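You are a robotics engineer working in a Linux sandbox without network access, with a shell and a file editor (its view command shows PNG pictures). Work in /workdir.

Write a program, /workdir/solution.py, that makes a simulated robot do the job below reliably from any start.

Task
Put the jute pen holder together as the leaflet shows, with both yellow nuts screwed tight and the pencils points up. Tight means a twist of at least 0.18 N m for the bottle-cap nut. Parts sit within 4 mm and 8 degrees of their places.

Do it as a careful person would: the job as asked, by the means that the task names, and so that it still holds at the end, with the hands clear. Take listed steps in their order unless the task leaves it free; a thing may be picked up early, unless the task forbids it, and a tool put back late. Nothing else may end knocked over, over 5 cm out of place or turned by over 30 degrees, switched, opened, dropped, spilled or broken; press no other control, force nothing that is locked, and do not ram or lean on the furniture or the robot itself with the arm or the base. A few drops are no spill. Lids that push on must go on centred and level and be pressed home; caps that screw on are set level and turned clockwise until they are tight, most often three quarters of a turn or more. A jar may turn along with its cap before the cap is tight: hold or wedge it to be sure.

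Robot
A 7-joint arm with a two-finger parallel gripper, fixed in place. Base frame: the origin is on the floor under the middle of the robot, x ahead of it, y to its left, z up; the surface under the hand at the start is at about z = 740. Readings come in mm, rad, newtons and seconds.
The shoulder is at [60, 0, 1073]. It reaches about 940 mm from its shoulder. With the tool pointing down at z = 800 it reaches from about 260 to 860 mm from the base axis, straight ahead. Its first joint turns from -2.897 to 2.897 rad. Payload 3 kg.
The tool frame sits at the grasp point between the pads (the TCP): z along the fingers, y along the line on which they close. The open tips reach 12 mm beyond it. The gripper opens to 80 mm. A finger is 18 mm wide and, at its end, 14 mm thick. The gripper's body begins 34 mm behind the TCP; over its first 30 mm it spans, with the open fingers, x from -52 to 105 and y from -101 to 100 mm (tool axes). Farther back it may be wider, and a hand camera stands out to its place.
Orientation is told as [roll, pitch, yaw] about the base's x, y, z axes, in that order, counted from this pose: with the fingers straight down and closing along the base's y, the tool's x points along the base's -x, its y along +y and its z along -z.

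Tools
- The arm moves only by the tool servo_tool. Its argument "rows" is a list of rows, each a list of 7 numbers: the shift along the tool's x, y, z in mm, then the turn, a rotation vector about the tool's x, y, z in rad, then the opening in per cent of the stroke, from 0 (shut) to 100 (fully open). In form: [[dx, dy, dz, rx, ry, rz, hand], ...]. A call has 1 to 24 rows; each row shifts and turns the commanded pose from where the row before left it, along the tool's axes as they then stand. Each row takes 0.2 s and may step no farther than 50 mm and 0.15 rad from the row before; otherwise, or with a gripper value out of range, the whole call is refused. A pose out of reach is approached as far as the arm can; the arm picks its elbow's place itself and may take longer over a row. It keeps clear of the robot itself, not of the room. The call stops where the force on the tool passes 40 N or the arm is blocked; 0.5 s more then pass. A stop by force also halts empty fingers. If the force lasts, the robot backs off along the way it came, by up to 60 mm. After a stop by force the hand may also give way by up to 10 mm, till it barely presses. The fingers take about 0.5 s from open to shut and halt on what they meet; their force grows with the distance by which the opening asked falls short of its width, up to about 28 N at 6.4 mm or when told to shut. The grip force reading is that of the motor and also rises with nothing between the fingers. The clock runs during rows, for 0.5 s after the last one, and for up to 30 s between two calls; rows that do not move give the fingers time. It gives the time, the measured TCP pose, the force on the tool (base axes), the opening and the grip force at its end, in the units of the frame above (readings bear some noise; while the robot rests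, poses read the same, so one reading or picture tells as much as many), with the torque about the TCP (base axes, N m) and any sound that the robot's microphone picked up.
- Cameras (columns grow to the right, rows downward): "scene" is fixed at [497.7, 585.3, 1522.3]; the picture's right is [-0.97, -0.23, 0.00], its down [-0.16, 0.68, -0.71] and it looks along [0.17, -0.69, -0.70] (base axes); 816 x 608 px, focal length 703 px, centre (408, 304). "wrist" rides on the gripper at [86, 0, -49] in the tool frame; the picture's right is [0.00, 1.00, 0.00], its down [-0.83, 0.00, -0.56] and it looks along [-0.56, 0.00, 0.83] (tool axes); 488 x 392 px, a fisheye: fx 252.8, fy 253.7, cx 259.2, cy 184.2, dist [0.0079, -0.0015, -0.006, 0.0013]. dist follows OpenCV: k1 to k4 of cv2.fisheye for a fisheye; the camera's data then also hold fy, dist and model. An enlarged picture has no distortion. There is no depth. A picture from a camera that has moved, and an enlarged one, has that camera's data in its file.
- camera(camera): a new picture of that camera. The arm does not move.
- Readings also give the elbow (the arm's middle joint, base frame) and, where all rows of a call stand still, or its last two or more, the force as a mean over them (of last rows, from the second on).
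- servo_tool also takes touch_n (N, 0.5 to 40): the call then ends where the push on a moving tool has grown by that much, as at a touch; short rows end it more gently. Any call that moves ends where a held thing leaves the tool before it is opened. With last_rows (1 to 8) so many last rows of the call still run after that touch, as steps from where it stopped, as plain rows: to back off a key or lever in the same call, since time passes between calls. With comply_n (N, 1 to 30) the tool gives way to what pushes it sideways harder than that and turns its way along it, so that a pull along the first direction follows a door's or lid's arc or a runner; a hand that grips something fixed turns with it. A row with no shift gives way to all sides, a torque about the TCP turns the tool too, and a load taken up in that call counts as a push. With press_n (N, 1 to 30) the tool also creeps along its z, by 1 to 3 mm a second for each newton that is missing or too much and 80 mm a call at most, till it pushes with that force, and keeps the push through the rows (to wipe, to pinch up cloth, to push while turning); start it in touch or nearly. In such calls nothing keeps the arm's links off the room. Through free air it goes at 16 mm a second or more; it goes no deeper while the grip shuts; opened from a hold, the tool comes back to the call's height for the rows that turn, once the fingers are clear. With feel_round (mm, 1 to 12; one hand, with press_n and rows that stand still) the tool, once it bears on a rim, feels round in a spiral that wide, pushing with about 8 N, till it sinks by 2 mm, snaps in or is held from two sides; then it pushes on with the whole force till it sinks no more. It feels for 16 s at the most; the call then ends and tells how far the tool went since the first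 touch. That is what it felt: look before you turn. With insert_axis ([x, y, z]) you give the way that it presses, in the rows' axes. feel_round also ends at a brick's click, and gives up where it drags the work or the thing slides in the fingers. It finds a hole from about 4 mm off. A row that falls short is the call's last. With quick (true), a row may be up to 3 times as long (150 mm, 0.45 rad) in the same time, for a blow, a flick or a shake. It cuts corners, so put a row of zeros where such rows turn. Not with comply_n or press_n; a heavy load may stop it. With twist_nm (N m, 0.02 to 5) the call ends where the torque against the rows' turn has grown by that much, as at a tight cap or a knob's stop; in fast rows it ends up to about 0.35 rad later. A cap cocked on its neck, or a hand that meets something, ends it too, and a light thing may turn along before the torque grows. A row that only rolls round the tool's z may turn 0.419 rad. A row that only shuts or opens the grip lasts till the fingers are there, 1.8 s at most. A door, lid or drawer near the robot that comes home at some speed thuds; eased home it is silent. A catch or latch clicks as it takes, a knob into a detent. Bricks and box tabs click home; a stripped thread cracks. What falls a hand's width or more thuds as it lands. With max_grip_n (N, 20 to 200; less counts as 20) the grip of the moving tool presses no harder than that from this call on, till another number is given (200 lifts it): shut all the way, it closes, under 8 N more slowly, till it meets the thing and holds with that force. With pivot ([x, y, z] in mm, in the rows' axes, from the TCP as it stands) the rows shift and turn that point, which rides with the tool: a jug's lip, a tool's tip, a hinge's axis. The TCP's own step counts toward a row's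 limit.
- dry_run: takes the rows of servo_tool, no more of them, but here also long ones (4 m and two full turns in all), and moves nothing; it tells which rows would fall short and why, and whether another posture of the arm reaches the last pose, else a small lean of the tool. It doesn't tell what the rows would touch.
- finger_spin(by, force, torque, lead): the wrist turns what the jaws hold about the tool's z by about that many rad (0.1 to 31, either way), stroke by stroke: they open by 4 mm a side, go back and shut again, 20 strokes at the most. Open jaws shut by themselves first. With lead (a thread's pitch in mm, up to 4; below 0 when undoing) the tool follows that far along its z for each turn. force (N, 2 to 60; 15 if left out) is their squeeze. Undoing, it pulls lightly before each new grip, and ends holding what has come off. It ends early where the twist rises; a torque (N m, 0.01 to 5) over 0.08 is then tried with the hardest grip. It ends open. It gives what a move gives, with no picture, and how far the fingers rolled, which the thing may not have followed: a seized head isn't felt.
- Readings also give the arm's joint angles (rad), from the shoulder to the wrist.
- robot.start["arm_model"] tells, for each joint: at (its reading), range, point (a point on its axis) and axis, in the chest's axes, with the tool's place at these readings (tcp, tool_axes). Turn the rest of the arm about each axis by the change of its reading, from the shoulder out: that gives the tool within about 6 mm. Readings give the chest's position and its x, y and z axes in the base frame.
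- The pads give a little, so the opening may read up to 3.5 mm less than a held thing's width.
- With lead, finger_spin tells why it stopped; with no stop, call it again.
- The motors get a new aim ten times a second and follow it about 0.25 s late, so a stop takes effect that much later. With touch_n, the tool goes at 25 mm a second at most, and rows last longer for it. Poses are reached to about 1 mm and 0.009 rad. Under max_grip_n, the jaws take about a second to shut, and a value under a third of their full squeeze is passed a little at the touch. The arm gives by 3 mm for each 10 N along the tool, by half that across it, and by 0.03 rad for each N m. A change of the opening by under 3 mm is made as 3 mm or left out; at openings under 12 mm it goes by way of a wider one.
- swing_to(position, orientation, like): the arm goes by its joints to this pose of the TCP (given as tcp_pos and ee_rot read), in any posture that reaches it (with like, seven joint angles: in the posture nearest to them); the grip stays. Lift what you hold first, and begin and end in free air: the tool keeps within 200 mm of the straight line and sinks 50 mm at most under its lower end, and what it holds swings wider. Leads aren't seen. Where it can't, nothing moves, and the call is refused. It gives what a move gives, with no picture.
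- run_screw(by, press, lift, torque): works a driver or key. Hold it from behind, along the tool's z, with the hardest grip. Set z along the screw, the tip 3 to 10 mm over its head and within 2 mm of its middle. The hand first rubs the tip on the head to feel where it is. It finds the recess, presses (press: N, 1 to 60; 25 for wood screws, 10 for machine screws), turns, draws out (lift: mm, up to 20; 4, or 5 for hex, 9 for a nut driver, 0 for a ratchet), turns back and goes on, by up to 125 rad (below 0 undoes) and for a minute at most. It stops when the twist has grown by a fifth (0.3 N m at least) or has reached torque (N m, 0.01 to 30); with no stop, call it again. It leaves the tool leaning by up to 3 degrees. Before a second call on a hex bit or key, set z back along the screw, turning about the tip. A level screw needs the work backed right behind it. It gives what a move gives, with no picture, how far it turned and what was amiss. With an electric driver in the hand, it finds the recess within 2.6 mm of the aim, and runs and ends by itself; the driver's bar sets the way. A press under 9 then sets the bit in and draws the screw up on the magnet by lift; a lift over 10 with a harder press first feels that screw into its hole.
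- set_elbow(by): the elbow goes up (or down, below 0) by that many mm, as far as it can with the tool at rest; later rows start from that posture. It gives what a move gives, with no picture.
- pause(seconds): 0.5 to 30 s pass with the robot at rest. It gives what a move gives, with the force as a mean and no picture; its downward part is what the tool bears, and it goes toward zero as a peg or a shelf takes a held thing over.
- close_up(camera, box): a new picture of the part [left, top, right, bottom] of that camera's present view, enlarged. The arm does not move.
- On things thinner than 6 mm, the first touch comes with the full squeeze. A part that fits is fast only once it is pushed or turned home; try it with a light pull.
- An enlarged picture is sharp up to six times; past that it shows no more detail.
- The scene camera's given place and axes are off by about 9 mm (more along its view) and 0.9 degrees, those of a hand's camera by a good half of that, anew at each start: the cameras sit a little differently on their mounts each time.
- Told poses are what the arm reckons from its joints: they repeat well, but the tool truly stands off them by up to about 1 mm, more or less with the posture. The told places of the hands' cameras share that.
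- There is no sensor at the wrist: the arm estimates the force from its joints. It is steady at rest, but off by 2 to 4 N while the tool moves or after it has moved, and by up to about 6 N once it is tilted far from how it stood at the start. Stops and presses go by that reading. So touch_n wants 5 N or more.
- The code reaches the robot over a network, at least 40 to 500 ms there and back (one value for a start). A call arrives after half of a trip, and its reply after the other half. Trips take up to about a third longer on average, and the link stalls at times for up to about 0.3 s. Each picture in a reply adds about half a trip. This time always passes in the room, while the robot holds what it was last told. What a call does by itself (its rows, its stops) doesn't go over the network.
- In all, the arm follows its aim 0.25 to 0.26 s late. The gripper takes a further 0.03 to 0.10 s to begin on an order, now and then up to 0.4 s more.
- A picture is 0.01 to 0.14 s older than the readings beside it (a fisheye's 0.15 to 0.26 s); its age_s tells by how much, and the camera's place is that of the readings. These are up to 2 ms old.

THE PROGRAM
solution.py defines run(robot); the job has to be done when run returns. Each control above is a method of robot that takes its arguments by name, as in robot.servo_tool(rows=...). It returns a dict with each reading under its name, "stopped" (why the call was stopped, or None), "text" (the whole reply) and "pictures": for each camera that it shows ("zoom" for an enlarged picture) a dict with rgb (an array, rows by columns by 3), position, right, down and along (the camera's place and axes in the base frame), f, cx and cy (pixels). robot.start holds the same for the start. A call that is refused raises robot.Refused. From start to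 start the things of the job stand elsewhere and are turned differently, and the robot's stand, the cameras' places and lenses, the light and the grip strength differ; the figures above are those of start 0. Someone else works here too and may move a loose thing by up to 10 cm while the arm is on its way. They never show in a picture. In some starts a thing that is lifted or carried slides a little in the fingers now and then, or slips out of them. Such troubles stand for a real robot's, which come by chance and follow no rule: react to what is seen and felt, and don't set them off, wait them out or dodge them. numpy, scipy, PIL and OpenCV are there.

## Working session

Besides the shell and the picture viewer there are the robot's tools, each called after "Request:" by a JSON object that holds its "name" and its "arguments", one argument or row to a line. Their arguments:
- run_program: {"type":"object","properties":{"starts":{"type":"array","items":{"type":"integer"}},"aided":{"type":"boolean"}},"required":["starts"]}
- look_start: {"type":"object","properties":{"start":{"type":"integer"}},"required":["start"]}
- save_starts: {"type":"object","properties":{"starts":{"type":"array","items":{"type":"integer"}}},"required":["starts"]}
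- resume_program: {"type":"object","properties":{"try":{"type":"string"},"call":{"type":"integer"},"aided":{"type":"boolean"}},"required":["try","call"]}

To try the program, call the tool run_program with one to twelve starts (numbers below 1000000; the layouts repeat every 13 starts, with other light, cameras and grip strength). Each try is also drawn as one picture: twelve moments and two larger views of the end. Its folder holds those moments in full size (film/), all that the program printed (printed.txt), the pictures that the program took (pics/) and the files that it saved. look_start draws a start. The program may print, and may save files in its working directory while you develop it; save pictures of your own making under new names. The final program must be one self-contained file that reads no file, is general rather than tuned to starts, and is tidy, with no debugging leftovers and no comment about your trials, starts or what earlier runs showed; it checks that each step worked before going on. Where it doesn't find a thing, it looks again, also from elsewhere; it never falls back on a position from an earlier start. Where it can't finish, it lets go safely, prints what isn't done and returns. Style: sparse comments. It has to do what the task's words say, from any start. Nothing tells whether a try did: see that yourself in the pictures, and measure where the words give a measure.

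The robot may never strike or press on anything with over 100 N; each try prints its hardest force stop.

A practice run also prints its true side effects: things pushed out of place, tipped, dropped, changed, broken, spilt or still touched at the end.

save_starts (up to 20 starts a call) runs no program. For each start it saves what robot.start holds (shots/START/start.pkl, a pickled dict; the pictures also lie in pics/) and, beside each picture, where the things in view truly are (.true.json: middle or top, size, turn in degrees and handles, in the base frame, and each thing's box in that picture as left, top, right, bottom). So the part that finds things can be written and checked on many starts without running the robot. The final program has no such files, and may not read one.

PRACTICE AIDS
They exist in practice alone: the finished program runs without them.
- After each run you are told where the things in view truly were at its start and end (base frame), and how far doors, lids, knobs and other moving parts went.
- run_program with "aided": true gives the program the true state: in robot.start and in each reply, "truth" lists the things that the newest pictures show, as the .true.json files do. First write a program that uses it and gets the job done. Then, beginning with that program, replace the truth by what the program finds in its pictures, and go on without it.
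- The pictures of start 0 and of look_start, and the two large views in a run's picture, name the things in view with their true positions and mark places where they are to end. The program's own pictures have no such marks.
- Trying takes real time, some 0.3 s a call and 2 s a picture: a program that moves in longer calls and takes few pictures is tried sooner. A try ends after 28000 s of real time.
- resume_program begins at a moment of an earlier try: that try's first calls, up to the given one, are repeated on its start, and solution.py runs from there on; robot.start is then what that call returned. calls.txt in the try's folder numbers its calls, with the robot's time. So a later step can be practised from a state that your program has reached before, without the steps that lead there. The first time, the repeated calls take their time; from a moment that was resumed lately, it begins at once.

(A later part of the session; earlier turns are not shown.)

View /workdir/v/a.png

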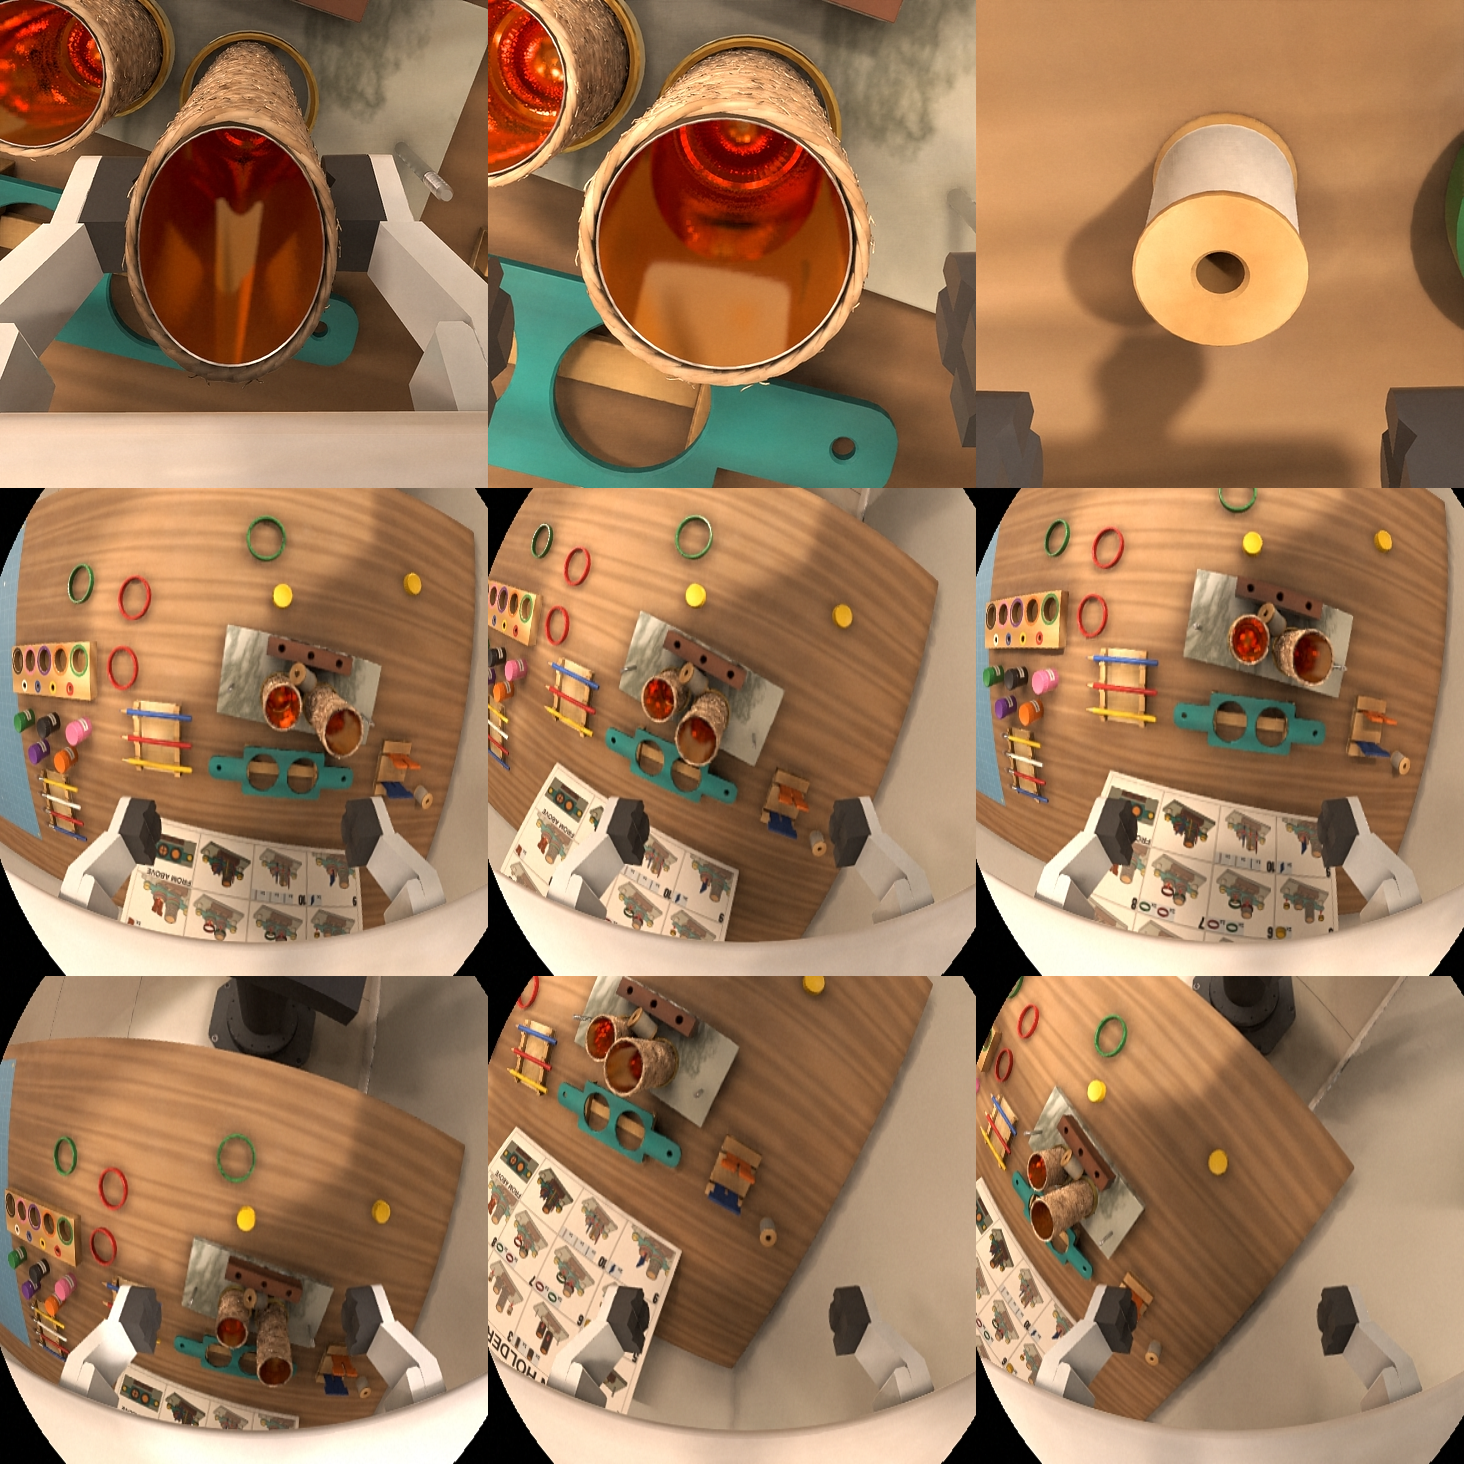

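```bash
cd /workdir && for r in 026 034 040; do grep -H "slipped out" runs/${r}_start*/printed.txt | grep -v "^.*\[" | sed 's/runs.//;s/.printed.txt//' | cut -c1-110; done; cat src/i_move.py src/f_arm.py
```

```text
034_start263:Trying to fit the reel: the reel slipped out.
034_start268:Trying to fit the short can: the short can slipped out.
034_start303:Trying to fit the reel: the reel slipped out.
034_start303:Trying to fit the green bangle: the green bangle slipped out.
034_start318:Trying to fit the nut: the nut slipped out.
034_start318:Trying to fit the yellow pencil: the yellow pencil slipped out.
040_start400:Trying to fit the yoke: the yoke slipped out.
040_start404:Trying to fit the short can: the short can slipped out.
040_start408:Trying to fit the reel: the reel slipped out.
040_start408:Trying to fit the nut: the nut slipped out.
040_start409:Trying to fit the reel: the reel slipped out.
040_start411:Trying to fit the reel: the reel slipped out.


# ---------------------------------------------------------------- getting about

class Mover:
    """Takes the hand, and what it holds, from place to place without touching anything."""

    def __init__(self, arm, eyes, world):
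        self.arm, self.kin, self.eyes, self.world = arm, arm.kin, eyes, world
        self.held = None

    def outline(self):
        """Points on the hand and its load, in the tool's frame."""
        points = [HAND_POINTS, *(solid.edges(EZ, 25)[0] for solid in fingers(self.arm.width))]
        return np.vstack(points + ([self.held.points()[::7]] if self.held else []))

    def check_grip(self):
        if self.held and not self.arm.holds():
            raise Setback(f"the {self.held.kind} slipped out")

    def feel(self, *args):
        done = self.arm.feel(*args)
        self.check_grip()
        return done

    def go(self, *poses, **options):
        arm = self.arm
        unhindered = arm.move(*poses, **options) or "blocked" in (arm.reading["stopped"] or "")
        self.check_grip()
        if not unhindered or np.linalg.norm(arm.pose.p - poses[-1].p) > 6 or angle_between(arm.pose, poses[-1]) > 0.2:
            self.world.mishaps.append(poses[-1])
            raise Setback("the way was blocked")

    def raised(self, pose, joints, level, points):
        """The pose lifted till its lowest point is at that level, and moved in or out if the reach asks for it."""
        high = pose.up(max(0, self.world.table + level - pose(points)[:, 2].min()))
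        outward = (high.p - self.kin.shoulder) * (1, 1, 0)
        for _ in range(40):
            if high.p[2] > pose.p[2] and self.kin.slack(high) < 3:
                high = high.moved(unit(outward) * 4 * np.sign(550 - np.linalg.norm(outward)))
        return high, self.kin.solve(high, joints)

    def inward(self, pose, joints, distance):
        """The pose drawn towards the middle of the bench."""
        pose = pose.moved(unit((self.world.middle - pose.p) * (1, 1, 0)) * distance)
        return pose, None if joints is None else self.kin.solve(pose, joints)

    def margin(self, a, b, sky, points):
        """By how much a swing between two postures has more room than it needs. Near its ends it needs little."""
        share = np.linspace(0, 1, int(np.abs(b - a).max() / 0.05) + 2)
        rooms = np.array([min(sky.room(self.kin.forward(q)[0](points)), self.world.arm_room(self.kin.limbs(q)))
                          for q in a + np.outer(share, b - a)])
        return (rooms - np.minimum(12, np.minimum(rooms[0] + 50 * share, rooms[-1] + 50 * share[::-1]) - 1)).min()

    def route(self, goal, joints, sky, points):
        """Ways out from the hand's place and from the goal, between whose ends the arm can swing."""
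        tops = [thing.points()[:, 2].max() - self.world.table for thing in self.world.loose]
        best, most = None, -12
        for detours in ((0, 0), (0, 110), (110, 0), (110, 110), (220, 220)):
            for level in range(int(max([50] + tops)) + 20, 340, 20):
                ends = [self.raised(*end, level, points) for end in ((self.arm.pose, self.arm.joints), (goal, joints))]
                (first, a), (last, b) = (self.inward(*end, detour) for end, detour in zip(ends, detours))
                if a is None or b is None:
                    continue
                headroom = min(sky.headroom(pose.moved((end.p - pose.p) * share)(points))
                               for pose, (end, _) in zip((first, last), ends) for share in np.linspace(0, 1, 8))
                margin = min(headroom - 12, self.margin(a, b, sky, points)) if headroom > 0 else -99
                if margin > most + 1 or margin > 0:
                    best, most = ([ends[0][0], first], b, ends[1][0]), margin
                if margin > 0:
                    return best
        if not best:
            raise Setback("no free way was found")
        return best

    def swing(self, joints):
        """By the joints; a swing that bows out far goes in halves, so that its path is known."""
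        arm = self.arm
        path = [self.kin.forward(q)[0] for q in np.linspace(arm.joints, joints, 13)]
        bow = np.array([pose.p for pose in path]) - np.linspace(path[0].p, path[-1].p, 13)
        if bow[:, 2].min() < -35 or np.linalg.norm(bow, axis=1).max() > 130:
            self.swing((arm.joints + joints) / 2)
            path = path[6:]
        if not arm.swing(path[-1], joints):
            self.go(*path[1:])
        self.check_grip()
        if np.linalg.norm(arm.pose.p - path[-1].p) > 15:
            raise Setback("the way was blocked")

    def travel(self, goal, joints=None, opening=None):
        arm = self.arm
        joints = self.kin.posture(goal) if joints is None else self.kin.solve(goal, joints)
        self.world.mishaps.append(goal)
        if joints is None:
            raise Setback("a place is out of reach")
        sky, points, start = self.world.skyline(), self.outline(), arm.pose
        turn = rotvec(start.R.T @ goal.R)
        line = [Pose(start.p + (goal.p - start.p) * t, start.R @ rot(turn * t)) for t in np.linspace(0, 1, 12)]
        rooms = [sky.room(pose(points)) for pose in line]
        slight = np.linalg.norm((goal.p - start.p)[:2]) < 8 and np.linalg.norm(turn) < 0.05
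        if np.abs(joints - arm.joints).max() > 0.5 or (min(rooms) < 12 and not slight):
            for _ in range(3):
                way_up, posture, over_goal = self.route(goal, joints, sky, points)
                expected = self.kin.solve(way_up[-1], arm.joints)
                if np.linalg.norm(way_up[-1].p - arm.pose.p) > 3:
                    self.go(*way_up, step=30, rest=0)
                if expected is None or np.abs(expected - arm.joints).max() < 0.12:
                    break
            self.swing(posture)
            if np.linalg.norm(over_goal.p - arm.pose.p) > 20:
                self.go(over_goal, step=30, rest=0)
        arm.opening = arm.opening if self.held else opening or arm.opening
        self.go(goal, step=25)
        self.world.mishaps.remove(goal)

    def vantage(self, points, distance, turn=0, tilt=-10, *without):
        """Goes where the camera sees the points well, as nearly as may be from the given side."""
        points = np.reshape(points, (-1, 3))
        centre, sky, outline = points.mean(0), self.world.skyline(), self.outline()
        options = []
        for t, lean, far in itertools.product((0, 35, -35, 70, -70, 115, -115, 160), (-20, 0, 18), (0, 60, 130)):
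            axes = tool_axes(self.kin.azimuth(centre) + t * DEG, lean * DEG)
            pose = self.eyes.looking_at(centre, axes, distance + far)
            if self.kin.slack(pose) > 10 and sky.room(pose(outline)) > 25:
                hidden = self.world.hidden(pose(EYE), points[::len(points) // 30 + 1], *without)
                cost = abs(wrap((t - turn) * DEG)) + abs(lean - tilt) / 40 + far / 80
                options.append((cost + 4 * hidden + 7 * self.world.ill_luck(pose), pose))
        for _, pose in sorted(options, key=lambda option: option[0]):
            joints = self.kin.posture(pose)
            if joints is not None and self.world.arm_room(self.kin.limbs(joints)) > 15:
                return self.travel(pose, joints)
        raise Setback("a place cannot be looked at")


# ---------------------------------------------------------------- arm and cameras

class Arm:
    def __init__(self, robot):
        self.robot, self.reading = robot, robot.start
        self.kin = Kinematics(robot.start)
        self.aim = self.pose
        self.opening = 80.0

    @property
    def pose(self):
        return reading_pose(self.reading)

    @property
    def joints(self):
        return np.array(self.reading["joint angles"])

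    @property
    def width(self):
        return self.reading["grip_width"]

    @property
    def gripping(self):
        return self.reading["grasp_force"] > 2 and self.width > 1.2

    def rows(self, poses, step, turn):
        rows, last = [], self.aim
        for pose in poses:
            spin = rotvec(last.R.T @ pose.R)
            n = int(np.ceil(max(np.linalg.norm(pose.p - last.p) / step, np.linalg.norm(spin) / turn, 1e-9)))
            for i in range(n):
                shift = (pose.p - last.p) / n @ last.R @ rot(spin * i / n)
                rows.append([*map(float, shift), *map(float, spin / n), self.opening / 0.8])
            last = pose
        return rows

    def send(self, rows, **guard):
        for i in range(0, len(rows), 24):
            self.reading = self.robot.servo_tool(rows=rows[i:i + 24], **guard)
            if self.reading["stopped"]:
                return False
        return True

    def still(self, count):
        return [[0, 0, 0, 0, 0, 0, self.opening / 0.8]] * count

    def holds(self):
        """A soft thing gives in the grip, so a slack grip is read a second time."""
        if not self.gripping:
            self.grip(self.opening)
        return self.gripping

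    def false_alarm(self):
        return "left the tool" in (self.reading["stopped"] or "") and self.holds()

    def move(self, *poses, step=40, turn=0.14, rest=2, free=True, **guard):
        """Straight through the poses. A free move ends in the air, where the reading shows the aim."""
        for _ in range(4):
            done = self.send(self.rows(poses, step, turn) + self.still(rest), **guard)
            self.aim = self.pose if free or not done else poses[-1]
            if not self.false_alarm():
                break
            poses = poses[np.argmin([np.linalg.norm(pose.p - self.aim.p) for pose in poses]):]
        return done

    def feel(self, pose, step, push, rest=1):
        """Towards a pose till the push has grown by so much."""
        return self.move(pose, step=step, rest=rest, free=False, touch_n=push)

    def grip(self, opening, **limit):
        self.opening = float(np.clip(opening, 0, 80))
        for _ in range(3):
            if self.send(self.still(2), **limit):
                break
            self.aim = self.pose

    def swing(self, pose, joints):
        angles = Rotation.from_matrix(pose.R @ DOWN).as_euler("xyz")
        for _ in range(4):
            try:
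                self.reading = self.robot.swing_to(position=pose.p.tolist(), orientation=angles.tolist(),
                                                   like=[float(q) for q in joints])
            except self.robot.Refused:
                return False
            self.aim = self.pose
            if not self.false_alarm():
                break
        self.send(self.still(1))
        self.aim = self.pose
        return True


class Eyes:
    """Takes pictures and corrects them for the wrist camera's mounting and colour cast."""

    def __init__(self, arm):
        self.arm, self.robot = arm, arm.robot
        self.lens = View(self.robot.start["pictures"]["wrist"])
        self.mount, self.pictures = arm.pose.inv() * self.lens.told, 1
        self.correction = np.zeros(6)
        self.gains = 1 / LAMPLIGHT

    def camera(self, tool):
        return (tool * self.mount).nudged(self.correction)

    def correct(self, view):
        view.camera = view.told.nudged(self.correction)
        if view.dist is not None:
            view.clear = view.uncovered([view.hand])
        return view

    def wrist(self, picture):
        view = View(picture)
        view.rgb *= self.gains
        self.pictures += 1
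        off = (self.arm.pose * self.mount).inv() * view.told
        self.mount = self.mount.nudged(np.r_[off.p, rotvec(off.R)] / self.pictures)
        view.tool, view.width = view.told * self.mount.inv(), self.arm.width
        view.hand = Thing("hand", PALM + fingers(view.width), view.tool)
        return self.correct(view)

    def wide(self):
        return self.wrist(self.robot.camera(camera="wrist")["pictures"]["wrist"])

    def zoom(self, points, margin):
        """A close-up of these points and of margin (mm) round them."""
        camera = self.camera(self.arm.pose)
        around = np.vstack([camera.R.T[:2], -camera.R.T[:2]]) * margin
        uv = self.lens.project((np.reshape(points, (-1, 1, 3)) + around).reshape(-1, 3), camera)
        size = self.lens.rgb.shape[1::-1]
        low, high = np.clip(uv.min(0), 0, size), np.clip(uv.max(0), 0, size)
        if (high - low).min() < 12:
            return self.wide()
        reply = self.robot.close_up(camera="wrist", box=[float(v) for v in (*low, *high)])
        return self.wrist(reply["pictures"]["zoom"])

    def looking_at(self, point, axes, distance):
        """The tool's pose that shows the point from that far, clear of the fingers."""
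        camera = self.camera(Pose(R=axes))
        return Pose(point - distance * camera.R @ rot(EX * 8 * DEG) @ EZ - camera.p, axes)
```

```bash
cd /workdir && cat src/h_plan.py
```

```text
# ---------------------------------------------------------------- choosing grasps

PAD = 3.0
EYE = np.array([86.0, 0.0, -49.0])
ROUND = np.arange(0, 360, 10) * DEG
TWOFOLD = np.array([0, np.pi])
TILTS = (0, 10, 18, 25, 32, 40, 47, 54, -10, -20, -30, -38, -46, -54)
HAND_POINTS = np.vstack([solid.edges(EZ, 25)[0] for solid in HAND])


class Grasp:
    """The tool's pose in a part's frame, with the pads' middle at a point of it."""

    def __init__(self, point, width, tilt, yaw=0, roll=0, cost=0.0):
        axes = tool_axes(yaw * DEG, tilt * DEG, roll * DEG)
        self.pose = Pose(np.array(point, float) - axes[:, 2] * PAD, axes)
        self.width, self.cost = width, cost + 0.4 * (tilt / 20) ** 2 + 0.1 * abs(roll)


def over(floor, tilt):
    """The lowest height of the pads' middle that keeps the tips off a floor."""
    return floor + 10.6 * np.cos(tilt * DEG) + 8.5 * abs(np.sin(tilt * DEG))


def off_table(height, tilt):
    """The pads' offset from a thin part that lies on its side, with the tips just bearing on the table."""
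    return np.sign(tilt) * (height - over(-3, 90 - abs(tilt)))


def round_grasps(width, heights):
    """Across a round part: by its middle, or a little short of it where the hand leans far."""
    return [Grasp((-np.sign(t) * short, 0, max(h, over(0, t))), width, t, cost=c + 0.6 * short)
            for t in TILTS for h, c in heights for short in ((0, 5) if abs(t) > 28 else (0,))]


def grasps(kind):
    """The ways to hold a part, the turns about its axis that leave it the same, and how it may be rocked."""
    if kind.endswith("can"):
        top = TALL if kind == "tall can" else SHORT
        return round_grasps(50, [(top - 17, 0), (top - 8, 2), (top / 2, 2)]), ROUND, (0, 6, -6)
    if kind == "reel":
        return round_grasps(26, [(20, 0), (26, 2), (32, 5)]), ROUND, (0, 8, -8, 16, -16)
    if kind == "nut":
        from_below = [Grasp((0, 0, NUT - h), 30, t, cost=-12) for t, h in ((130, 13.5), (126, 17), (-144, 15))]
        return round_grasps(30, [(0, 0), (17, 4)]) + from_below, ROUND, (0, 7, -7, 14, -14)
    if kind.endswith("bangle"):
        return round_grasps(60, [(0, 0)]), ROUND, (0,)
    if kind == "yoke":
        return [Grasp((x, 0, max(z, over(floor, t))), width, t, yaw=180, roll=r, cost=x / 30 + c)
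                for x, width in ((44, 68), (52, 68), (79, 32)) for z, floor, c in ((4, -8, 0), (8, -2, 1.5))
                for t in (0, 8, 16, 25, 34) for r in (0, -5, 5, -10, 10) if width * np.tan(abs(r) * DEG) < 7
                ], TWOFOLD, (0,)
    if kind.endswith("divider"):
        holds = [(t, DIVIDER - depth, c) for t in TILTS for depth, c in ((5, 0), (1, 1.5))]
        faces = [Grasp((x, 0, h), 4, t, cost=c + 0.5 + abs(x - 13 * np.sign(-t or 1)) / 13 + 3 * (abs(x) > 13))
                 for x in (0, 13, -13, 19, -19) for t, h, c in holds]
        edges = [Grasp((0, 0, h), 50, t, yaw=90 + skew, cost=c + abs(skew) / 5)
                 for skew in (0, 11, -11) for t, h, c in holds]
        lying = [Grasp((0, off_table(2, t), DIVIDER - 8), 50, t, yaw=90, cost=3) for t in (56, 66, -44, -54, -66)]
        return faces + edges + lying, TWOFOLD, (0,)
    return [Grasp((x, 0, z), 7, t, cost=c + abs(z - 72) / 10 + abs(t - 54) / 40 - 0.4 * (t / 20) ** 2)
            for z in (62, 72, 82) for t in (46, 54, 62, 70, -68, -78)
            for x, c in ((0, 0), (-3 * np.sign(t), 1), (off_table(3.5, t), 6))], np.arange(0, 360, 6) * DEG, (0,)


def pinches(kind):
    """Where a part can be taken at all: a point, the axis that the pads close on, and the width there."""
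    if kind.endswith("can"):
        top = TALL if kind == "tall can" else SHORT
        return [((0, 0, z), "y", 50) for z in (top - 15, top - 5, top / 2, 10)] + [((0, 23, top - 6), "y", 4)]
    if kind == "reel":
        return [((0, 0, z), "y", 26) for z in (17, 30, 5)] + [((0, 0, REEL / 2), "z", REEL)]
    if kind == "nut":
        return [((0, 0, z), "y", 30) for z in (11, 4)] + [((0, 0, NUT / 2), "z", NUT)]
    if kind.endswith("bangle"):
        return [((0, 0, 8), "y", 60), ((0, 28, 7), "y", 4), ((0, 28, BANGLE / 2), "z", BANGLE)]
    if kind == "yoke":
        return [*(((x, 0, 3), "y", 68 if x < 66 else 32) for x in (0, 25, 55, 79, 112)),
                *(((x, y, YOKE / 2), "z", YOKE) for x, y in ((0, 24), (58, 26), (58, -26), (85, 0), (112, 0)))]
    if kind.endswith("divider"):
        return [((0, 0, 48), "x", 50), ((0, 0, 20), "x", 40), ((0, 0, 28), "z", DIVIDER),
                *(((x, 0, z), "y", 4) for x, z in ((0, 50), (18, 50), (13, 28), (13, 7)))]
    return [((0, 0, z), "y", 7) for z in (65, 85, 45, 105, 20)]


def rough_grasps(kind):
    """Ways to get hold of an awkwardly placed part, down to the very corners of the pads."""
    found = []
    for rank, (point, line, width) in enumerate(pinches(kind)):
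        corner = 8 + (width / 12 if kind.endswith(("can", "bangle")) else 0)
        shifts = (0, 0), (0, 6), (7, 6), (-7, 6), (corner, corner), (-corner, corner)
        for side, angle, (x, back) in itertools.product((0, 180), range(-170, 170, 17), shifts):
            turns = {"x": (angle, 90 + side, 0), "y": (angle, side, 0), "z": (0, angle, 90 - side)}[line]
            grasp = Grasp(point, width, *turns)
            grasp.pose = grasp.pose * Pose((x, 0, -back))
            grasp.cost = rank + min(grasp.cost, 4) + 0.03 * (x * x + back * back)
            found += [grasp] * (side == 0 or line == "z" or any(point[:2]))
    return found


def clearance(solids, tool, points):
    x, y, z = tool.coordinates(points)
    close = (np.abs(x - 25) < 95) & (np.abs(y) < 120) & (np.abs(z + 80) < 105)
    near = np.column_stack([x[close], y[close], z[close]])
    return min([12.0] + [solid.distance(near).min() for solid in solids if len(near)])


def way_out(tool):
    """Upwards, in the plane between the pads."""
    return unit(EZ - tool.R[:, 1] * tool.R[2, 1])


def exits(thing, points):
    """The shifts that bring a flat part out from under whatever overhangs it, the shortest first."""
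    own = thing.points()
    top = own[:, 2].max()
    points = points[np.linalg.norm(points - thing.pose.p, axis=1) < 200]
    above, beside = cKDTree(points[points[:, 2] > top + 1, :2]), points[points[:, 2] < top + 1]
    if np.ptp(own[:, 2]) > 16 or thing.kind == "yoke" or above.query(own[:, :2])[0].min() > 3:
        return [np.zeros(3)]
    found = []
    for angle in ROUND:
        for shift in np.outer(range(3, 100, 3), rot(EZ * angle) @ EX):
            if len(beside) and thing.distance(beside - shift).min() < 1.5:
                break
            if above.query((own + shift)[:, :2])[0].min() > 4:
                found.append(shift)
                break
    return sorted(found, key=np.linalg.norm) or [np.zeros(3)]


class Stance:
    """A pose of the tool on a part, how wide the fingers may open there, and what speaks against it."""

    def __init__(self, pose, spin, cost):
        self.pose, self.spin, self.cost = pose, spin, cost
        self.opening = self.room = self.joints = self.step = self.exit = None
        self.lift = self.stroke = 0


class Site:
    """Where a part is to be taken or left."""

    def __init__(self, kin, world, thing, pose, gaps, hover):
        self.kin, self.world, self.thing, self.pose = kin, world, thing, pose
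        self.gaps, self.hover = gaps, hover
        self.hard, self.low, self.tall = world.obstacles(pose.p, thing)
        self.exits = [np.zeros(3)]

    def stances(self, grasp, spins, rocks=(0,), lift=0):
        """Stances within reach, the handiest first."""
        found = []
        rises = self.pose.R[2] @ Rotation.from_rotvec(np.outer(spins, EZ)).as_matrix() @ grasp.pose.R
        downward = (rises[:, 2] < -0.15) & (np.abs(rises[:, 1]) < 0.45 + 0.01 * max(rocks))
        for spin, rock in itertools.product(spins[downward], rocks):
            tool = self.pose.up(lift) * Pose(R=rot(EZ * spin)) * grasp.pose
            middle, axes = tool(EZ * PAD), rot(np.cross(tool.R[:, 1], EZ) * rock * DEG) @ tool.R
            tool = Pose(middle - axes[:, 2] * PAD, axes)
            slack = self.kin.slack(tool)
            if slack > 0:
                heading = np.arctan2(-tool.R[0, 1], tool.R[1, 1])
                cost = 0.25 * abs(wrap(heading - self.kin.azimuth(tool.p))) + 0.25 * abs(rock)
                found.append(Stance(tool, spin, cost + 4 * np.exp(-slack / 15) + 4 * np.exp(-slack / 3)))
        return sorted(found, key=lambda stance: stance.cost)

    def slides(self, tool, width, shift):
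        shares = np.linspace(1, 0, int(np.ceil(np.linalg.norm(shift) / 5)), endpoint=False)
        return all(clearance(HAND + fingers(width), tool.moved(shift * share), self.hard) > 1.5 for share in shares)

    def admits(self, stance, width):
        """Checks a stance against the surroundings and the arm, and adds to its cost."""
        pose, table = stance.pose, self.world.table
        body = pose(HAND_POINTS)[:, 2].min() - table
        tips = pose([(x, y * (width / 2 + 19), 12) for x in (-7, 7) for y in SIDES])
        if body < 2 or tips[:, 2].min() < table - 1.5:
            return False
        body = min(body, clearance(HAND, pose, self.hard))
        if body < 0.5:
            return False
        options = []
        for gap in self.gaps:
            opening = min(width + 2 * gap, 80)
            room = min(clearance(fingers(opening), pose.moved(way_out(pose) * h), self.hard) for h in (0, 9))
            options.append((0.3 * max(0, 3.5 - room) ** 2 + 0.3 * (self.gaps[0] - gap), opening, room))
            if room > 3.5:
                break
        cost, stance.opening, room = min(options)
        stance.room = min(room, body)
        q = stance.joints = self.kin.posture(pose) if room > 0 and self.kin.slack(pose.up(self.hover)) > 0 else None
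        high = None if q is None else self.kin.solve(pose.up(self.hover), q)
        elbow_room = -1 if high is None else min(self.world.arm_room(self.kin.limbs(joints)) for joints in (q, high))
        if elbow_room < 0:
            return False
        cost += 0.1 * max(0, 30 - elbow_room)
        cost += 0.06 * max(0, 9 - body) ** 2 + 3 * (clearance(HAND, pose, self.tall) < 3)
        cost += 6 * (clearance(HAND + fingers(stance.opening), pose, self.low) < 3)
        cost += 2 * self.world.hidden(pose.up(self.hover)(EYE), pose(EZ * PAD), self.thing)
        stance.exit = next((shift for shift in self.exits if self.slides(pose, width, shift)), None)
        cost += 7 * self.world.ill_luck(pose) + 8 * (stance.exit is None)
        stance.cost += cost + max(self.kin.strain(q), self.kin.strain(high))
        return True

    def best(self, stances, width, limit):
        best = None
        for stance in stances:
            if stance.cost >= limit:
                break
            if self.admits(stance, width) and stance.cost < limit:
                best, limit = stance, stance.cost
        return best

    def stroke(self, stances, width):
        """The best clockwise run of stances, told by its first one."""
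        usable = {round(s.spin / DEG / 10) % 36: s for s in stances
                  if self.admits(s, width) and s.room > 2.5 and s.cost < 6}
        best = None
        for first, stance in usable.items():
            run = [stance]
            while len(run) < 15 and (first - len(run)) % 36 in usable:
                run.append(usable[(first - len(run)) % 36])
                if np.abs(run[-1].joints - run[-2].joints).max() > 0.6:
                    break
                cost = np.mean([s.cost for s in run]) + 25 / (len(run) - 1)
                if len(run) > 4 and (not best or cost < best[0]):
                    best = cost, stance, (len(run) - 1) * 10 * DEG
        if best:
            cost, stance, stance.stroke = best
            stance.cost = cost
            return stance


class Target(Site):
    """Where a part is to be left. Where the hand cannot follow it down, it may drop by so much."""

    def __init__(self, kin, world, thing, step):
        super().__init__(kin, world, thing, world.base.pose * step.seat, (4, 3), 60)
        self.step, self.host, self.drop = step, world.mounted(step.host), step.drop
        self.spins = grasps(thing.kind)[1]

    def lifts(self, grasp):
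        if not self.host:
            return range(0, self.drop + 1, 4)
        points = self.host.points()
        for lift in range(0, self.drop + 1, 2):
            tool = self.pose.up(lift) * grasp.pose
            if clearance(HAND, tool, points) > 2.5 and clearance(fingers(grasp.width), tool, points) > 1:
                return [lift]
        return []

    def stance(self, grasp, limit):
        for lift in self.lifts(grasp):
            extra = self.step.cost + lift * (0.12 if self.host else 0.5)
            put = extra < limit and self.best(self.stances(grasp, self.spins, lift=lift), grasp.width, limit - extra)
            if put:
                put.step, put.lift, put.cost = self.step, lift, put.cost + extra
                return put
        return None


def plan_put(targets, grasp, limit=90):
    """The best stance for leaving a part at one of these targets, or None."""
    best = None
    for target in targets:
        best = target.stance(grasp, best.cost - 0.3 if best else limit) or best
    return best


def plan_move(kin, world, thing, targets=(), rough=False):
    """The best grasp for taking a part, to one of the targets if any are given, with its stance, or None."""
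    family, spins, rocks = grasps(thing.kind)
    if rough:
        family, spins, rocks = rough_grasps(thing.kind), spins[::1 + len(spins) // 30], (0, 15, -15, 30, -30)
    here = Site(kin, world, thing, thing.pose, (7, 5, 3), 50)
    here.exits = exits(thing, here.hard)
    own = part(thing.kind, Pose()).points()
    best, limit = None, 40
    for grasp in sorted(family, key=lambda g: g.cost):
        stances = grasp.cost < limit and here.stances(grasp, spins, rocks)
        if stances and clearance(HAND + fingers(grasp.width + 10), grasp.pose, own) >= 2:
            pick = here.best(stances, grasp.width, limit - grasp.cost)
            put = pick and (plan_put(targets, grasp, limit - grasp.cost - pick.cost) if targets else Stance(None, 0, 0))
            if put:
                best, limit = (grasp, pick), grasp.cost + pick.cost + put.cost
    return best


def plan_strokes(kin, world, nut, seat):
    """The stance that allows the longest turns of a nut in its seat, or None."""
    site = Site(kin, world, nut, seat, (4, 3), 60)
    best, limit = None, 14
    for grasp in sorted(grasps("nut")[0], key=lambda g: g.cost):
        stance = grasp.cost + 2 < limit and site.stroke(site.stances(grasp, ROUND), grasp.width)
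        if stance and grasp.cost + stance.cost < limit:
            best, limit = stance, grasp.cost + stance.cost
    return best
```

```bash
cd /workdir && cat x_drop.py x_base.py; cat src/z_dev.py | sed -n 1,166p | cut -c1-170; cat replay.py
```

```text
_LIM=[12,3300]
_D={}
def _force(job):
    arm=job.arm; _D['stage']=None; o=arm.opening
    _log("FORCED drop", job.mover.held.kind, "from", round(job.foot()))
    arm.grip(min(80,arm.width+8)); arm.grip(o)
def _armed(self, r, *a, **k):
    if self.left[0].verb!="fit": return
    i=22-len(self.left); rng=_D['rng']
    if i>=_D['first'] and i not in _D['done'] and _D['n']<5:
        _D['done'].add(i)
        if rng.random()<_D['p'].get(self.left[0].kind.split()[-1],.6): _D['stage']=int(rng.choice([1,2,3,3,9,9])); _D['n']+=1
_hook(Job,'close_on',_armed)
def _cg(self):
    if self.held and _D.get('stage'):
        if _D['stage']==1: _force(_S['job'])
        elif _D['stage']<9: _D['stage']-=1
_hook(Mover,'check_grip',before=_cg)
def _sw(self,joints):
    if self.held and _D.get('stage'):
        q=self.arm.joints+(joints-self.arm.joints)*_D['rng'].uniform(.1,.6)
        self.arm.swing(self.kin.forward(q)[0],q); _force(_S['job']); self.check_grip()
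_hook(Mover,'swing',before=_sw)
def _experiment(job):
    rng=_D['rng']=np.random.default_rng(int(np.asarray(job.arm.robot.start['pictures']['scene']['rgb']).sum()))
    _D.update(first=int(rng.choice([0,0,0,2,2,4,4,5,7,9,13,13,19])),done=set(),n=0,p={'bangle':.3})
    job.assemble(); job.stand_back()
_LIM = [10, 2600]


# ================================================================ DEV HOOKS
import pickle as _pk, base64 as _b64, traceback as _tb, time as _time, zlib as _zl, os as _os
np.set_printoptions(precision=2, suppress=True, linewidth=200)
_LOG = []; _S = dict(calls=0, clock=0.0, job=None, n=0)
def _log(*a):
    _LOG.append(f"[{_S['calls']:4d} {_S['clock']:6.1f}] " + " ".join(str(x) for x in a))
    with open("log.txt", "a") as f: f.write(_LOG[-1] + "\n")
class _Robot:
    def __init__(s, r): s._r = r; s.start = r.start; s.Refused = r.Refused
    def __getattr__(s, name):
        if name.startswith("__"): raise AttributeError(name)
        def call(**k):
            _S["calls"] += 1
            try: rep = getattr(s._r, name)(**k)
            except s._r.Refused as e:
                _log("REFUSED", name, str(e)[:200]); raise
            _S["clock"] = rep.get("clock", _S["clock"]); _S["last"] = rep
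            if rep.get("stopped") and "as was asked" not in rep["stopped"]: _log("  stopped:", rep["stopped"][:150], "F", rep.get("force"), "T", rep.get("torque"))
            for line in rep.get("text", "").split("\n"):
                if "sound" in line.lower() or "heard" in line.lower(): _log("  SOUND", line[:150])
            return rep
        return call
def _draw(view, thing, others, tag):
    im = np.ascontiguousarray(np.clip(view.rgb, 0, 255).astype(np.uint8)[..., ::-1]) if not hasattr(view, "_im") else view._im
    o = Outline(view, view.camera, thing, [view.hand, *others], 1.5)
    if len(o.uv):
        o.scan(1.0, 14); o.match(np.zeros(len(o.uv)), 0.4)
        for uv, w, of, s in zip(o.uv, o.weight, o.offset, o.scale):
            ok = w > 0.12 and abs(of / s) < np.hypot(.4, .8 / s)
            cv2.circle(im, (int(round(uv[0] * 16)), int(round(uv[1] * 16))), 18, (255, 80, 0) if ok else (255, 0, 255), -1, cv2.LINE_AA, 4)
    view._im = im; view._k = getattr(view, "_k", 0) + 1
    cv2.putText(im, tag, (4, 14 * view._k), 0, .45, (0, 0, 0), 3); cv2.putText(im, tag, (4, 14 * view._k), 0, .45, (255, 255, 255), 1)
    cv2.imwrite(f"f{view._call:04d}.jpg", im)
_match = match
def match(thing, views, frame, sigma, others, *a, **k):
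    t = _time.process_time(); seen, share = _match(thing, views, frame, sigma, others, *a, **k)
    if views[0].dist is None:
        d = frame.inv() * seen.pose * thing.pose.inv() * frame
        _log(f"    fit {thing.kind:14s} sh {share:.2f} d", d.p, "deg", np.degrees(rotvec(d.R)).round(1), f"{_time.process_time() - t:.1f}s")
        for t in _S.get("last", {}).get("truth") or []:
            c = seen.pose(np.array(_MID[thing.kind])) if thing.kind in _MID else None
            if c is not None and np.linalg.norm(c - t["centre"]) < 14 and thing.kind.split()[-1] in t["name"]: _log("        truth err", c - t["centre"], "tilt", t["tilt"
        if len(views) == 1: _draw(views[0], seen, others, f"{views[0]._call} {thing.kind} {share:.2f}")
        else: _S["views"] = views
        _FITS.append((views[0]._call, thing.kind, (thing.pose.p, thing.pose.R), (frame.p, frame.R), sigma, [(o.kind, o.pose.p, o.pose.R) for o in others], a, k))
    return seen, share
_MID = {k: (0, 0, h / 2) for k, h in {"base": 66, "tall can": 117, "short can": 70, "reel": 34, "yoke": 5, "nut": 15, "red bangle": 12, "green bangle": 12, "orange divide
_FITS = []; _VIEWS = {}
_wrist = Eyes.wrist
def _w(self, picture):
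    v = _wrist(self, picture); v._call = _S["calls"]
    _VIEWS[v._call] = dict(jpg=cv2.imencode(".jpg", np.asarray(picture["rgb"])[..., :3], [cv2.IMWRITE_JPEG_QUALITY, 97, cv2.IMWRITE_JPEG_SAMPLING_FACTOR, cv2.IMWRITE_JPEG
    return v
Eyes.wrist = _w
def _hook(cls, name, after=None, before=None):
    f = getattr(cls, name)
    def g(self, *a, **k):
        if before: before(self, *a, **k)
        r = f(self, *a, **k)
        if after: after(self, r, *a, **k)
        return r
    setattr(cls, name, g)
def _hd(job, p): return round(np.degrees(wrap(np.arctan2(-p.R[0, 1], p.R[1, 1]) - job.world.base.pose.yaw)))
def _save(job, tag):
    rob = job.arm.robot; rd = job.arm.reading
    job.arm.robot = job.eyes.robot = None; job.arm.reading = {k: v for k, v in rd.items() if k not in ("pictures", "truth")}
    st = dict(arm={k: v for k, v in job.arm.__dict__.items()}, eyes={k: v for k, v in job.eyes.__dict__.items() if k not in ("arm", "lens")},
              world=job.world.__dict__, held=(job.mover.held, 0), scout={k: v for k, v in job.scout.__dict__.items() if k not in ("arm", "eyes", "mover", "world", "confir
              lens={k: v for k, v in job.eyes.lens.__dict__.items() if k != "rgb"})
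    _pk.dump(_plain(st), open(f"state{_S['calls']:04d}.pkl", "wb"))
    job.arm.robot = job.eyes.robot = rob; job.arm.reading = rd
    _log("STATE", tag)
def _plain(o):
    if isinstance(o, Thing): return ("@T", o.kind, _plain(o.pose), None if o.kind in SHAPES else _plain(o.solids))
    if isinstance(o, Step): return None
    if isinstance(o, (Pose, Solid, Kinematics, Grasp)): return ("@O", type(o).__name__, _plain({k: v for k, v in o.__dict__.items() if k != "cloud"}))
    if isinstance(o, dict): return {k: _plain(v) for k, v in o.items()}
    if isinstance(o, (list, tuple)): return type(o)(_plain(v) for v in o)
    return o
def _rich(o):
    if isinstance(o, tuple) and o and isinstance(o[0], str) and o[0] == "@T": return Thing(o[1], SHAPES[o[1]] if o[3] is None else _rich(o[3]), _rich(o[2]))
    if isinstance(o, tuple) and o and isinstance(o[0], str) and o[0] == "@O":
        x = object.__new__(globals()[o[1]]); x.__dict__.update(_rich(o[2])); return x
    if isinstance(o, dict): return {k: _rich(v) for k, v in o.items()}
    if isinstance(o, (list, tuple)): return type(o)(_rich(v) for v in o)
    return o
def _restore(robot, blob):
    st = _rich(_pk.loads(blob)); job = object.__new__(Job)
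    job.arm = object.__new__(Arm); job.arm.__dict__.update(st["arm"]); job.arm.robot = robot
    job.eyes = object.__new__(Eyes); job.eyes.__dict__.update(st["eyes"]); job.eyes.robot = robot; job.eyes.arm = job.arm
    job.eyes.lens = object.__new__(View); job.eyes.lens.__dict__.update(st["lens"]); job.eyes.lens.rgb = np.zeros((392, 488, 3))
    job.world = World(740); job.world.__dict__.update(st["world"])
    job.mover = Mover(job.arm, job.eyes, job.world); job.mover.held, _ = st["held"]
    job.scout = Scout(job.arm, job.eyes, job.mover, job.world); job.scout.__dict__.update(st["scout"])
    job.left = leaflet()[st["done"] if "done" in st else 18 - st["left"]:]; job.__dict__.update(st["own"])
    return job
def _stock(self, r, *a, **k):
    F = self.frame.inv()
    _log("stock table", round(self.world.table, 2), "clutter", len(self.world.clutter), "wall", self.world.walls[0].solids[0].pose.p[0], "corr", self.eyes.correction * [1
    _log("   ", "; ".join(f"{t.kind} {middle(t)[:2].round(1)}" for t in [self.world.base] + self.world.loose))
_hook(Scout, "take_stock", _stock)
_hook(Job, "do", before=lambda self, step: (_log("=== STEP", step, step.seat.p), self.surveyed and _save(self, step.kind)))
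_hook(Scout, "survey", lambda self, r: (setattr(_S["job"], "surveyed", True), _save(_S["job"], "surveyed")))
def _chosen(self, r, things, step):
    th, g, p, direct = r
    _log(f"  plan{'' if direct else ' STOPOVER'} c{g.cost:.1f}+{p.cost:.1f} w{g.width} at", g.pose((0, 0, 3)).round(), f"tilt {np.degrees(np.arcsin(-g.pose.R[2, 0])):.0f}
_hook(Job, "choose", _chosen)
_hook(Job, "place", before=lambda self, step, p: _log(f"  put seat {step.seat.p} c{p.cost:.1f} hd {_hd(self, p.pose)} op {p.opening} rm {p.room:.1f} lift {p.lift}"))
_hook(Job, "stroke", lambda self, r, *a: _log(f"  twist {'T' if r else '-' if a[-1] else '.'}"))
_hook(Job, "hover", before=lambda self, th, p, _: p.stroke and _log(f"  strokes c{p.cost:.1f} hd {_hd(self, p.pose)} tilt {np.degrees(np.arcsin(-p.pose.R[2, 0])):.0f} op 
_hook(Job, "take", lambda self, r, *a: _log("  taken width", self.arm.width))
_hook(Job, "blockers", lambda self, r, *a: _log("  blockers", [t.kind for t in r]))
_hook(Job, "take", before=lambda self, *a: (a[-1] is None or a[-1].any()) and _log("  sideways", a[-1]))
_hook(Job, "sight", lambda self, r, step, gate, **k: _log(f"  sight {gate} foot {self.foot():.1f} offset", r))
_hook(Job, "note_touch", before=lambda self, h: _log(f"  touch error {h - self.foot():.1f}"))
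_hook(Job, "pass_gate", lambda self, r, *a: _log(f"  passed foot {self.foot():.1f}"))
_hook(Job, "lower", lambda self, r, *a: _log(f"  lowered foot {self.foot():.1f}", "F", self.arm.reading["force"]))
_hook(Job, "trace", lambda self, r, *a: _log("  traced", r))
_hook(Job, "tighten", lambda self, r, step: _log("  tight after", round(np.degrees(step.turned))))
_hook(Scout, "search", before=lambda self, *a: _log("  SEARCH", *a))
_hook(Scout, "candidates", lambda self, r, chart, kind, *a: _S["job"].surveyed and _log("    candidates", kind, [(round(float(m), 2), middle(t).round().astype(int).tolist
def _truth(kind): return [(t["centre"], t["yaw"], t["tilt"]) for t in _S["last"].get("truth") or [] if all(w in t["name"] for w in kind.split())]
def _confirmed(self, r, guesses):
    th = self.world.loose[-1] if r else guesses[0]
    _log("  CONFIRM", r, th.kind, middle(th).round(1), "tilt", round(np.degrees(np.arccos(np.clip(th.pose.R[2, 2], -1, 1)))), "TRUTH", _truth(th.kind))
    for v in _S.pop("views", []): _draw(v, th, self.world.around(middle(th), th), f"{v._call} {th.kind} {r}")
_hook(Scout, "confirm", _confirmed)
_plan = Job.plan
def _timed(self, thing, *steps, rough=False):
    t = _time.process_time(); r = _plan(self, thing, *steps, rough=rough)
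    if rough or _time.process_time() - t > 8: _log(f"  planning rough={rough} {bool(r)} {_time.process_time() - t:.1f}s")
    return r
Job.plan = _timed
def _moved(self, r, *poses, **k):
    e = self.pose.p - poses[-1].p
    if "touch_n" in k or "twist_nm" in k or np.linalg.norm(e) > 2.2: _log("      move", "ok" if r else "STOP", "err", e, "mrad", (rotvec(self.pose.R @ poses[-1].R.T) * 1e
_hook(Arm, "move", _moved)
def _gripped(self, r, *a, **k):
    job = _S["job"]
    _log("      grip", a, "->", self.width, self.reading["grasp_force"], "F", self.reading["force"], *(("T", self.reading["torque"], "off", self.pose.p - self.aim.p) if j
_hook(Arm, "grip", _gripped)
_hook(Arm, "swing", lambda self, r, pose, q: r and np.abs(q - self.joints).max() > 0.08 and _log("      SWING posture off", (self.joints - q).round(2)))
_si = Setback.__init__
def _sb(self, *a):
    _si(self, *a); _log("!!! SETBACK", *a)
    if "way" in a[0] or "reach" in a[0] or "met" in a[0]: _log("      at", _S["job"].arm.pose.p, "q", _S["job"].arm.joints)
    n = len(_S["job"].left); _S[n] = _S.get(n, 0) + 1
    if _S[n] > _LIM[0] or _S["clock"] > _LIM[1]: raise KeyboardInterrupt("dev abort")
_hook(Job, "recover", before=lambda self: isinstance(_sys.exc_info()[1], Setback) or _log("!!! SETBACK (error)", _tb.format_exc()[-900:]))
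import sys as _sys
Setback.__init__ = _sb
_RESUME = None; _LIM = [6, 2000]
def _experiment(job): job.assemble(); job.stand_back()
def run(robot):
    robot = _Robot(robot)
    try:
        if _RESUME:
            _S["calls"] = _RESUME[0]; job = _restore(robot, _zl.decompress(_b64.b64decode(_RESUME[1])))
        else: job = Job(robot)
        _S["job"] = job; _experiment(job)
    except BaseException:
        _log(_tb.format_exc()[-1200:]); print(_tb.format_exc()[-400:])
    _pk.dump((_VIEWS, _FITS), open("fits.pkl", "wb"))
    print("calls", _S["calls"], "clock", _S["clock"], "left", len(job.left), "setbacks", len([l for l in _LOG if "SETBACK" in l]))
exec(open('/workdir/dev.py').read())
import time,re
_z=open('/workdir/src/z_dev.py').read()
exec(_z[_z.index('def _rich'):_z.index('def _stock')]); import pickle as _pk
def rundir(tag): return sorted(glob.glob('/workdir/runs/'+(tag[:-1] if tag[-1]=='/' else tag+'*')))[-1]
def load_run(tag):
    V,F=pickle.load(open(rundir(tag)+'/fits.pkl','rb')); return V,F
def view_of(d,corr=None,gains=None):
    pic=dict(d['pic']); pic['rgb']=cv2.imdecode(np.frombuffer(d['jpg'],np.uint8),1)
    v=View(pic); v.rgb*=d['gains'] if gains is None else gains; v.tool=Pose(*d['tool']); v.width=d['width']; v.hand=Thing('hand',PALM+fingers(v.width),v.tool)
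    v.camera=v.told.nudged(d['corr'] if corr is None else corr)
    if v.dist is not None: v.clear=v.uncovered([v.hand])
    return v
def job_of(tag,call=None):
    fs=sorted(glob.glob(rundir(tag)+'/state*.pkl'))
    f=fs[0] if call is None else [f for f in fs if int(f[-8:-4])<=call][-1]
    return _restore(None,open(f,'rb').read())
def wides(tag):
    V,F=load_run(tag); job=job_of(tag)
    return job,[view_of(V[k],job.eyes.correction,job.eyes.gains) for k in sorted(V) if 0<k<40 and V[k]['pic'].get('model')=='fisheye']
```

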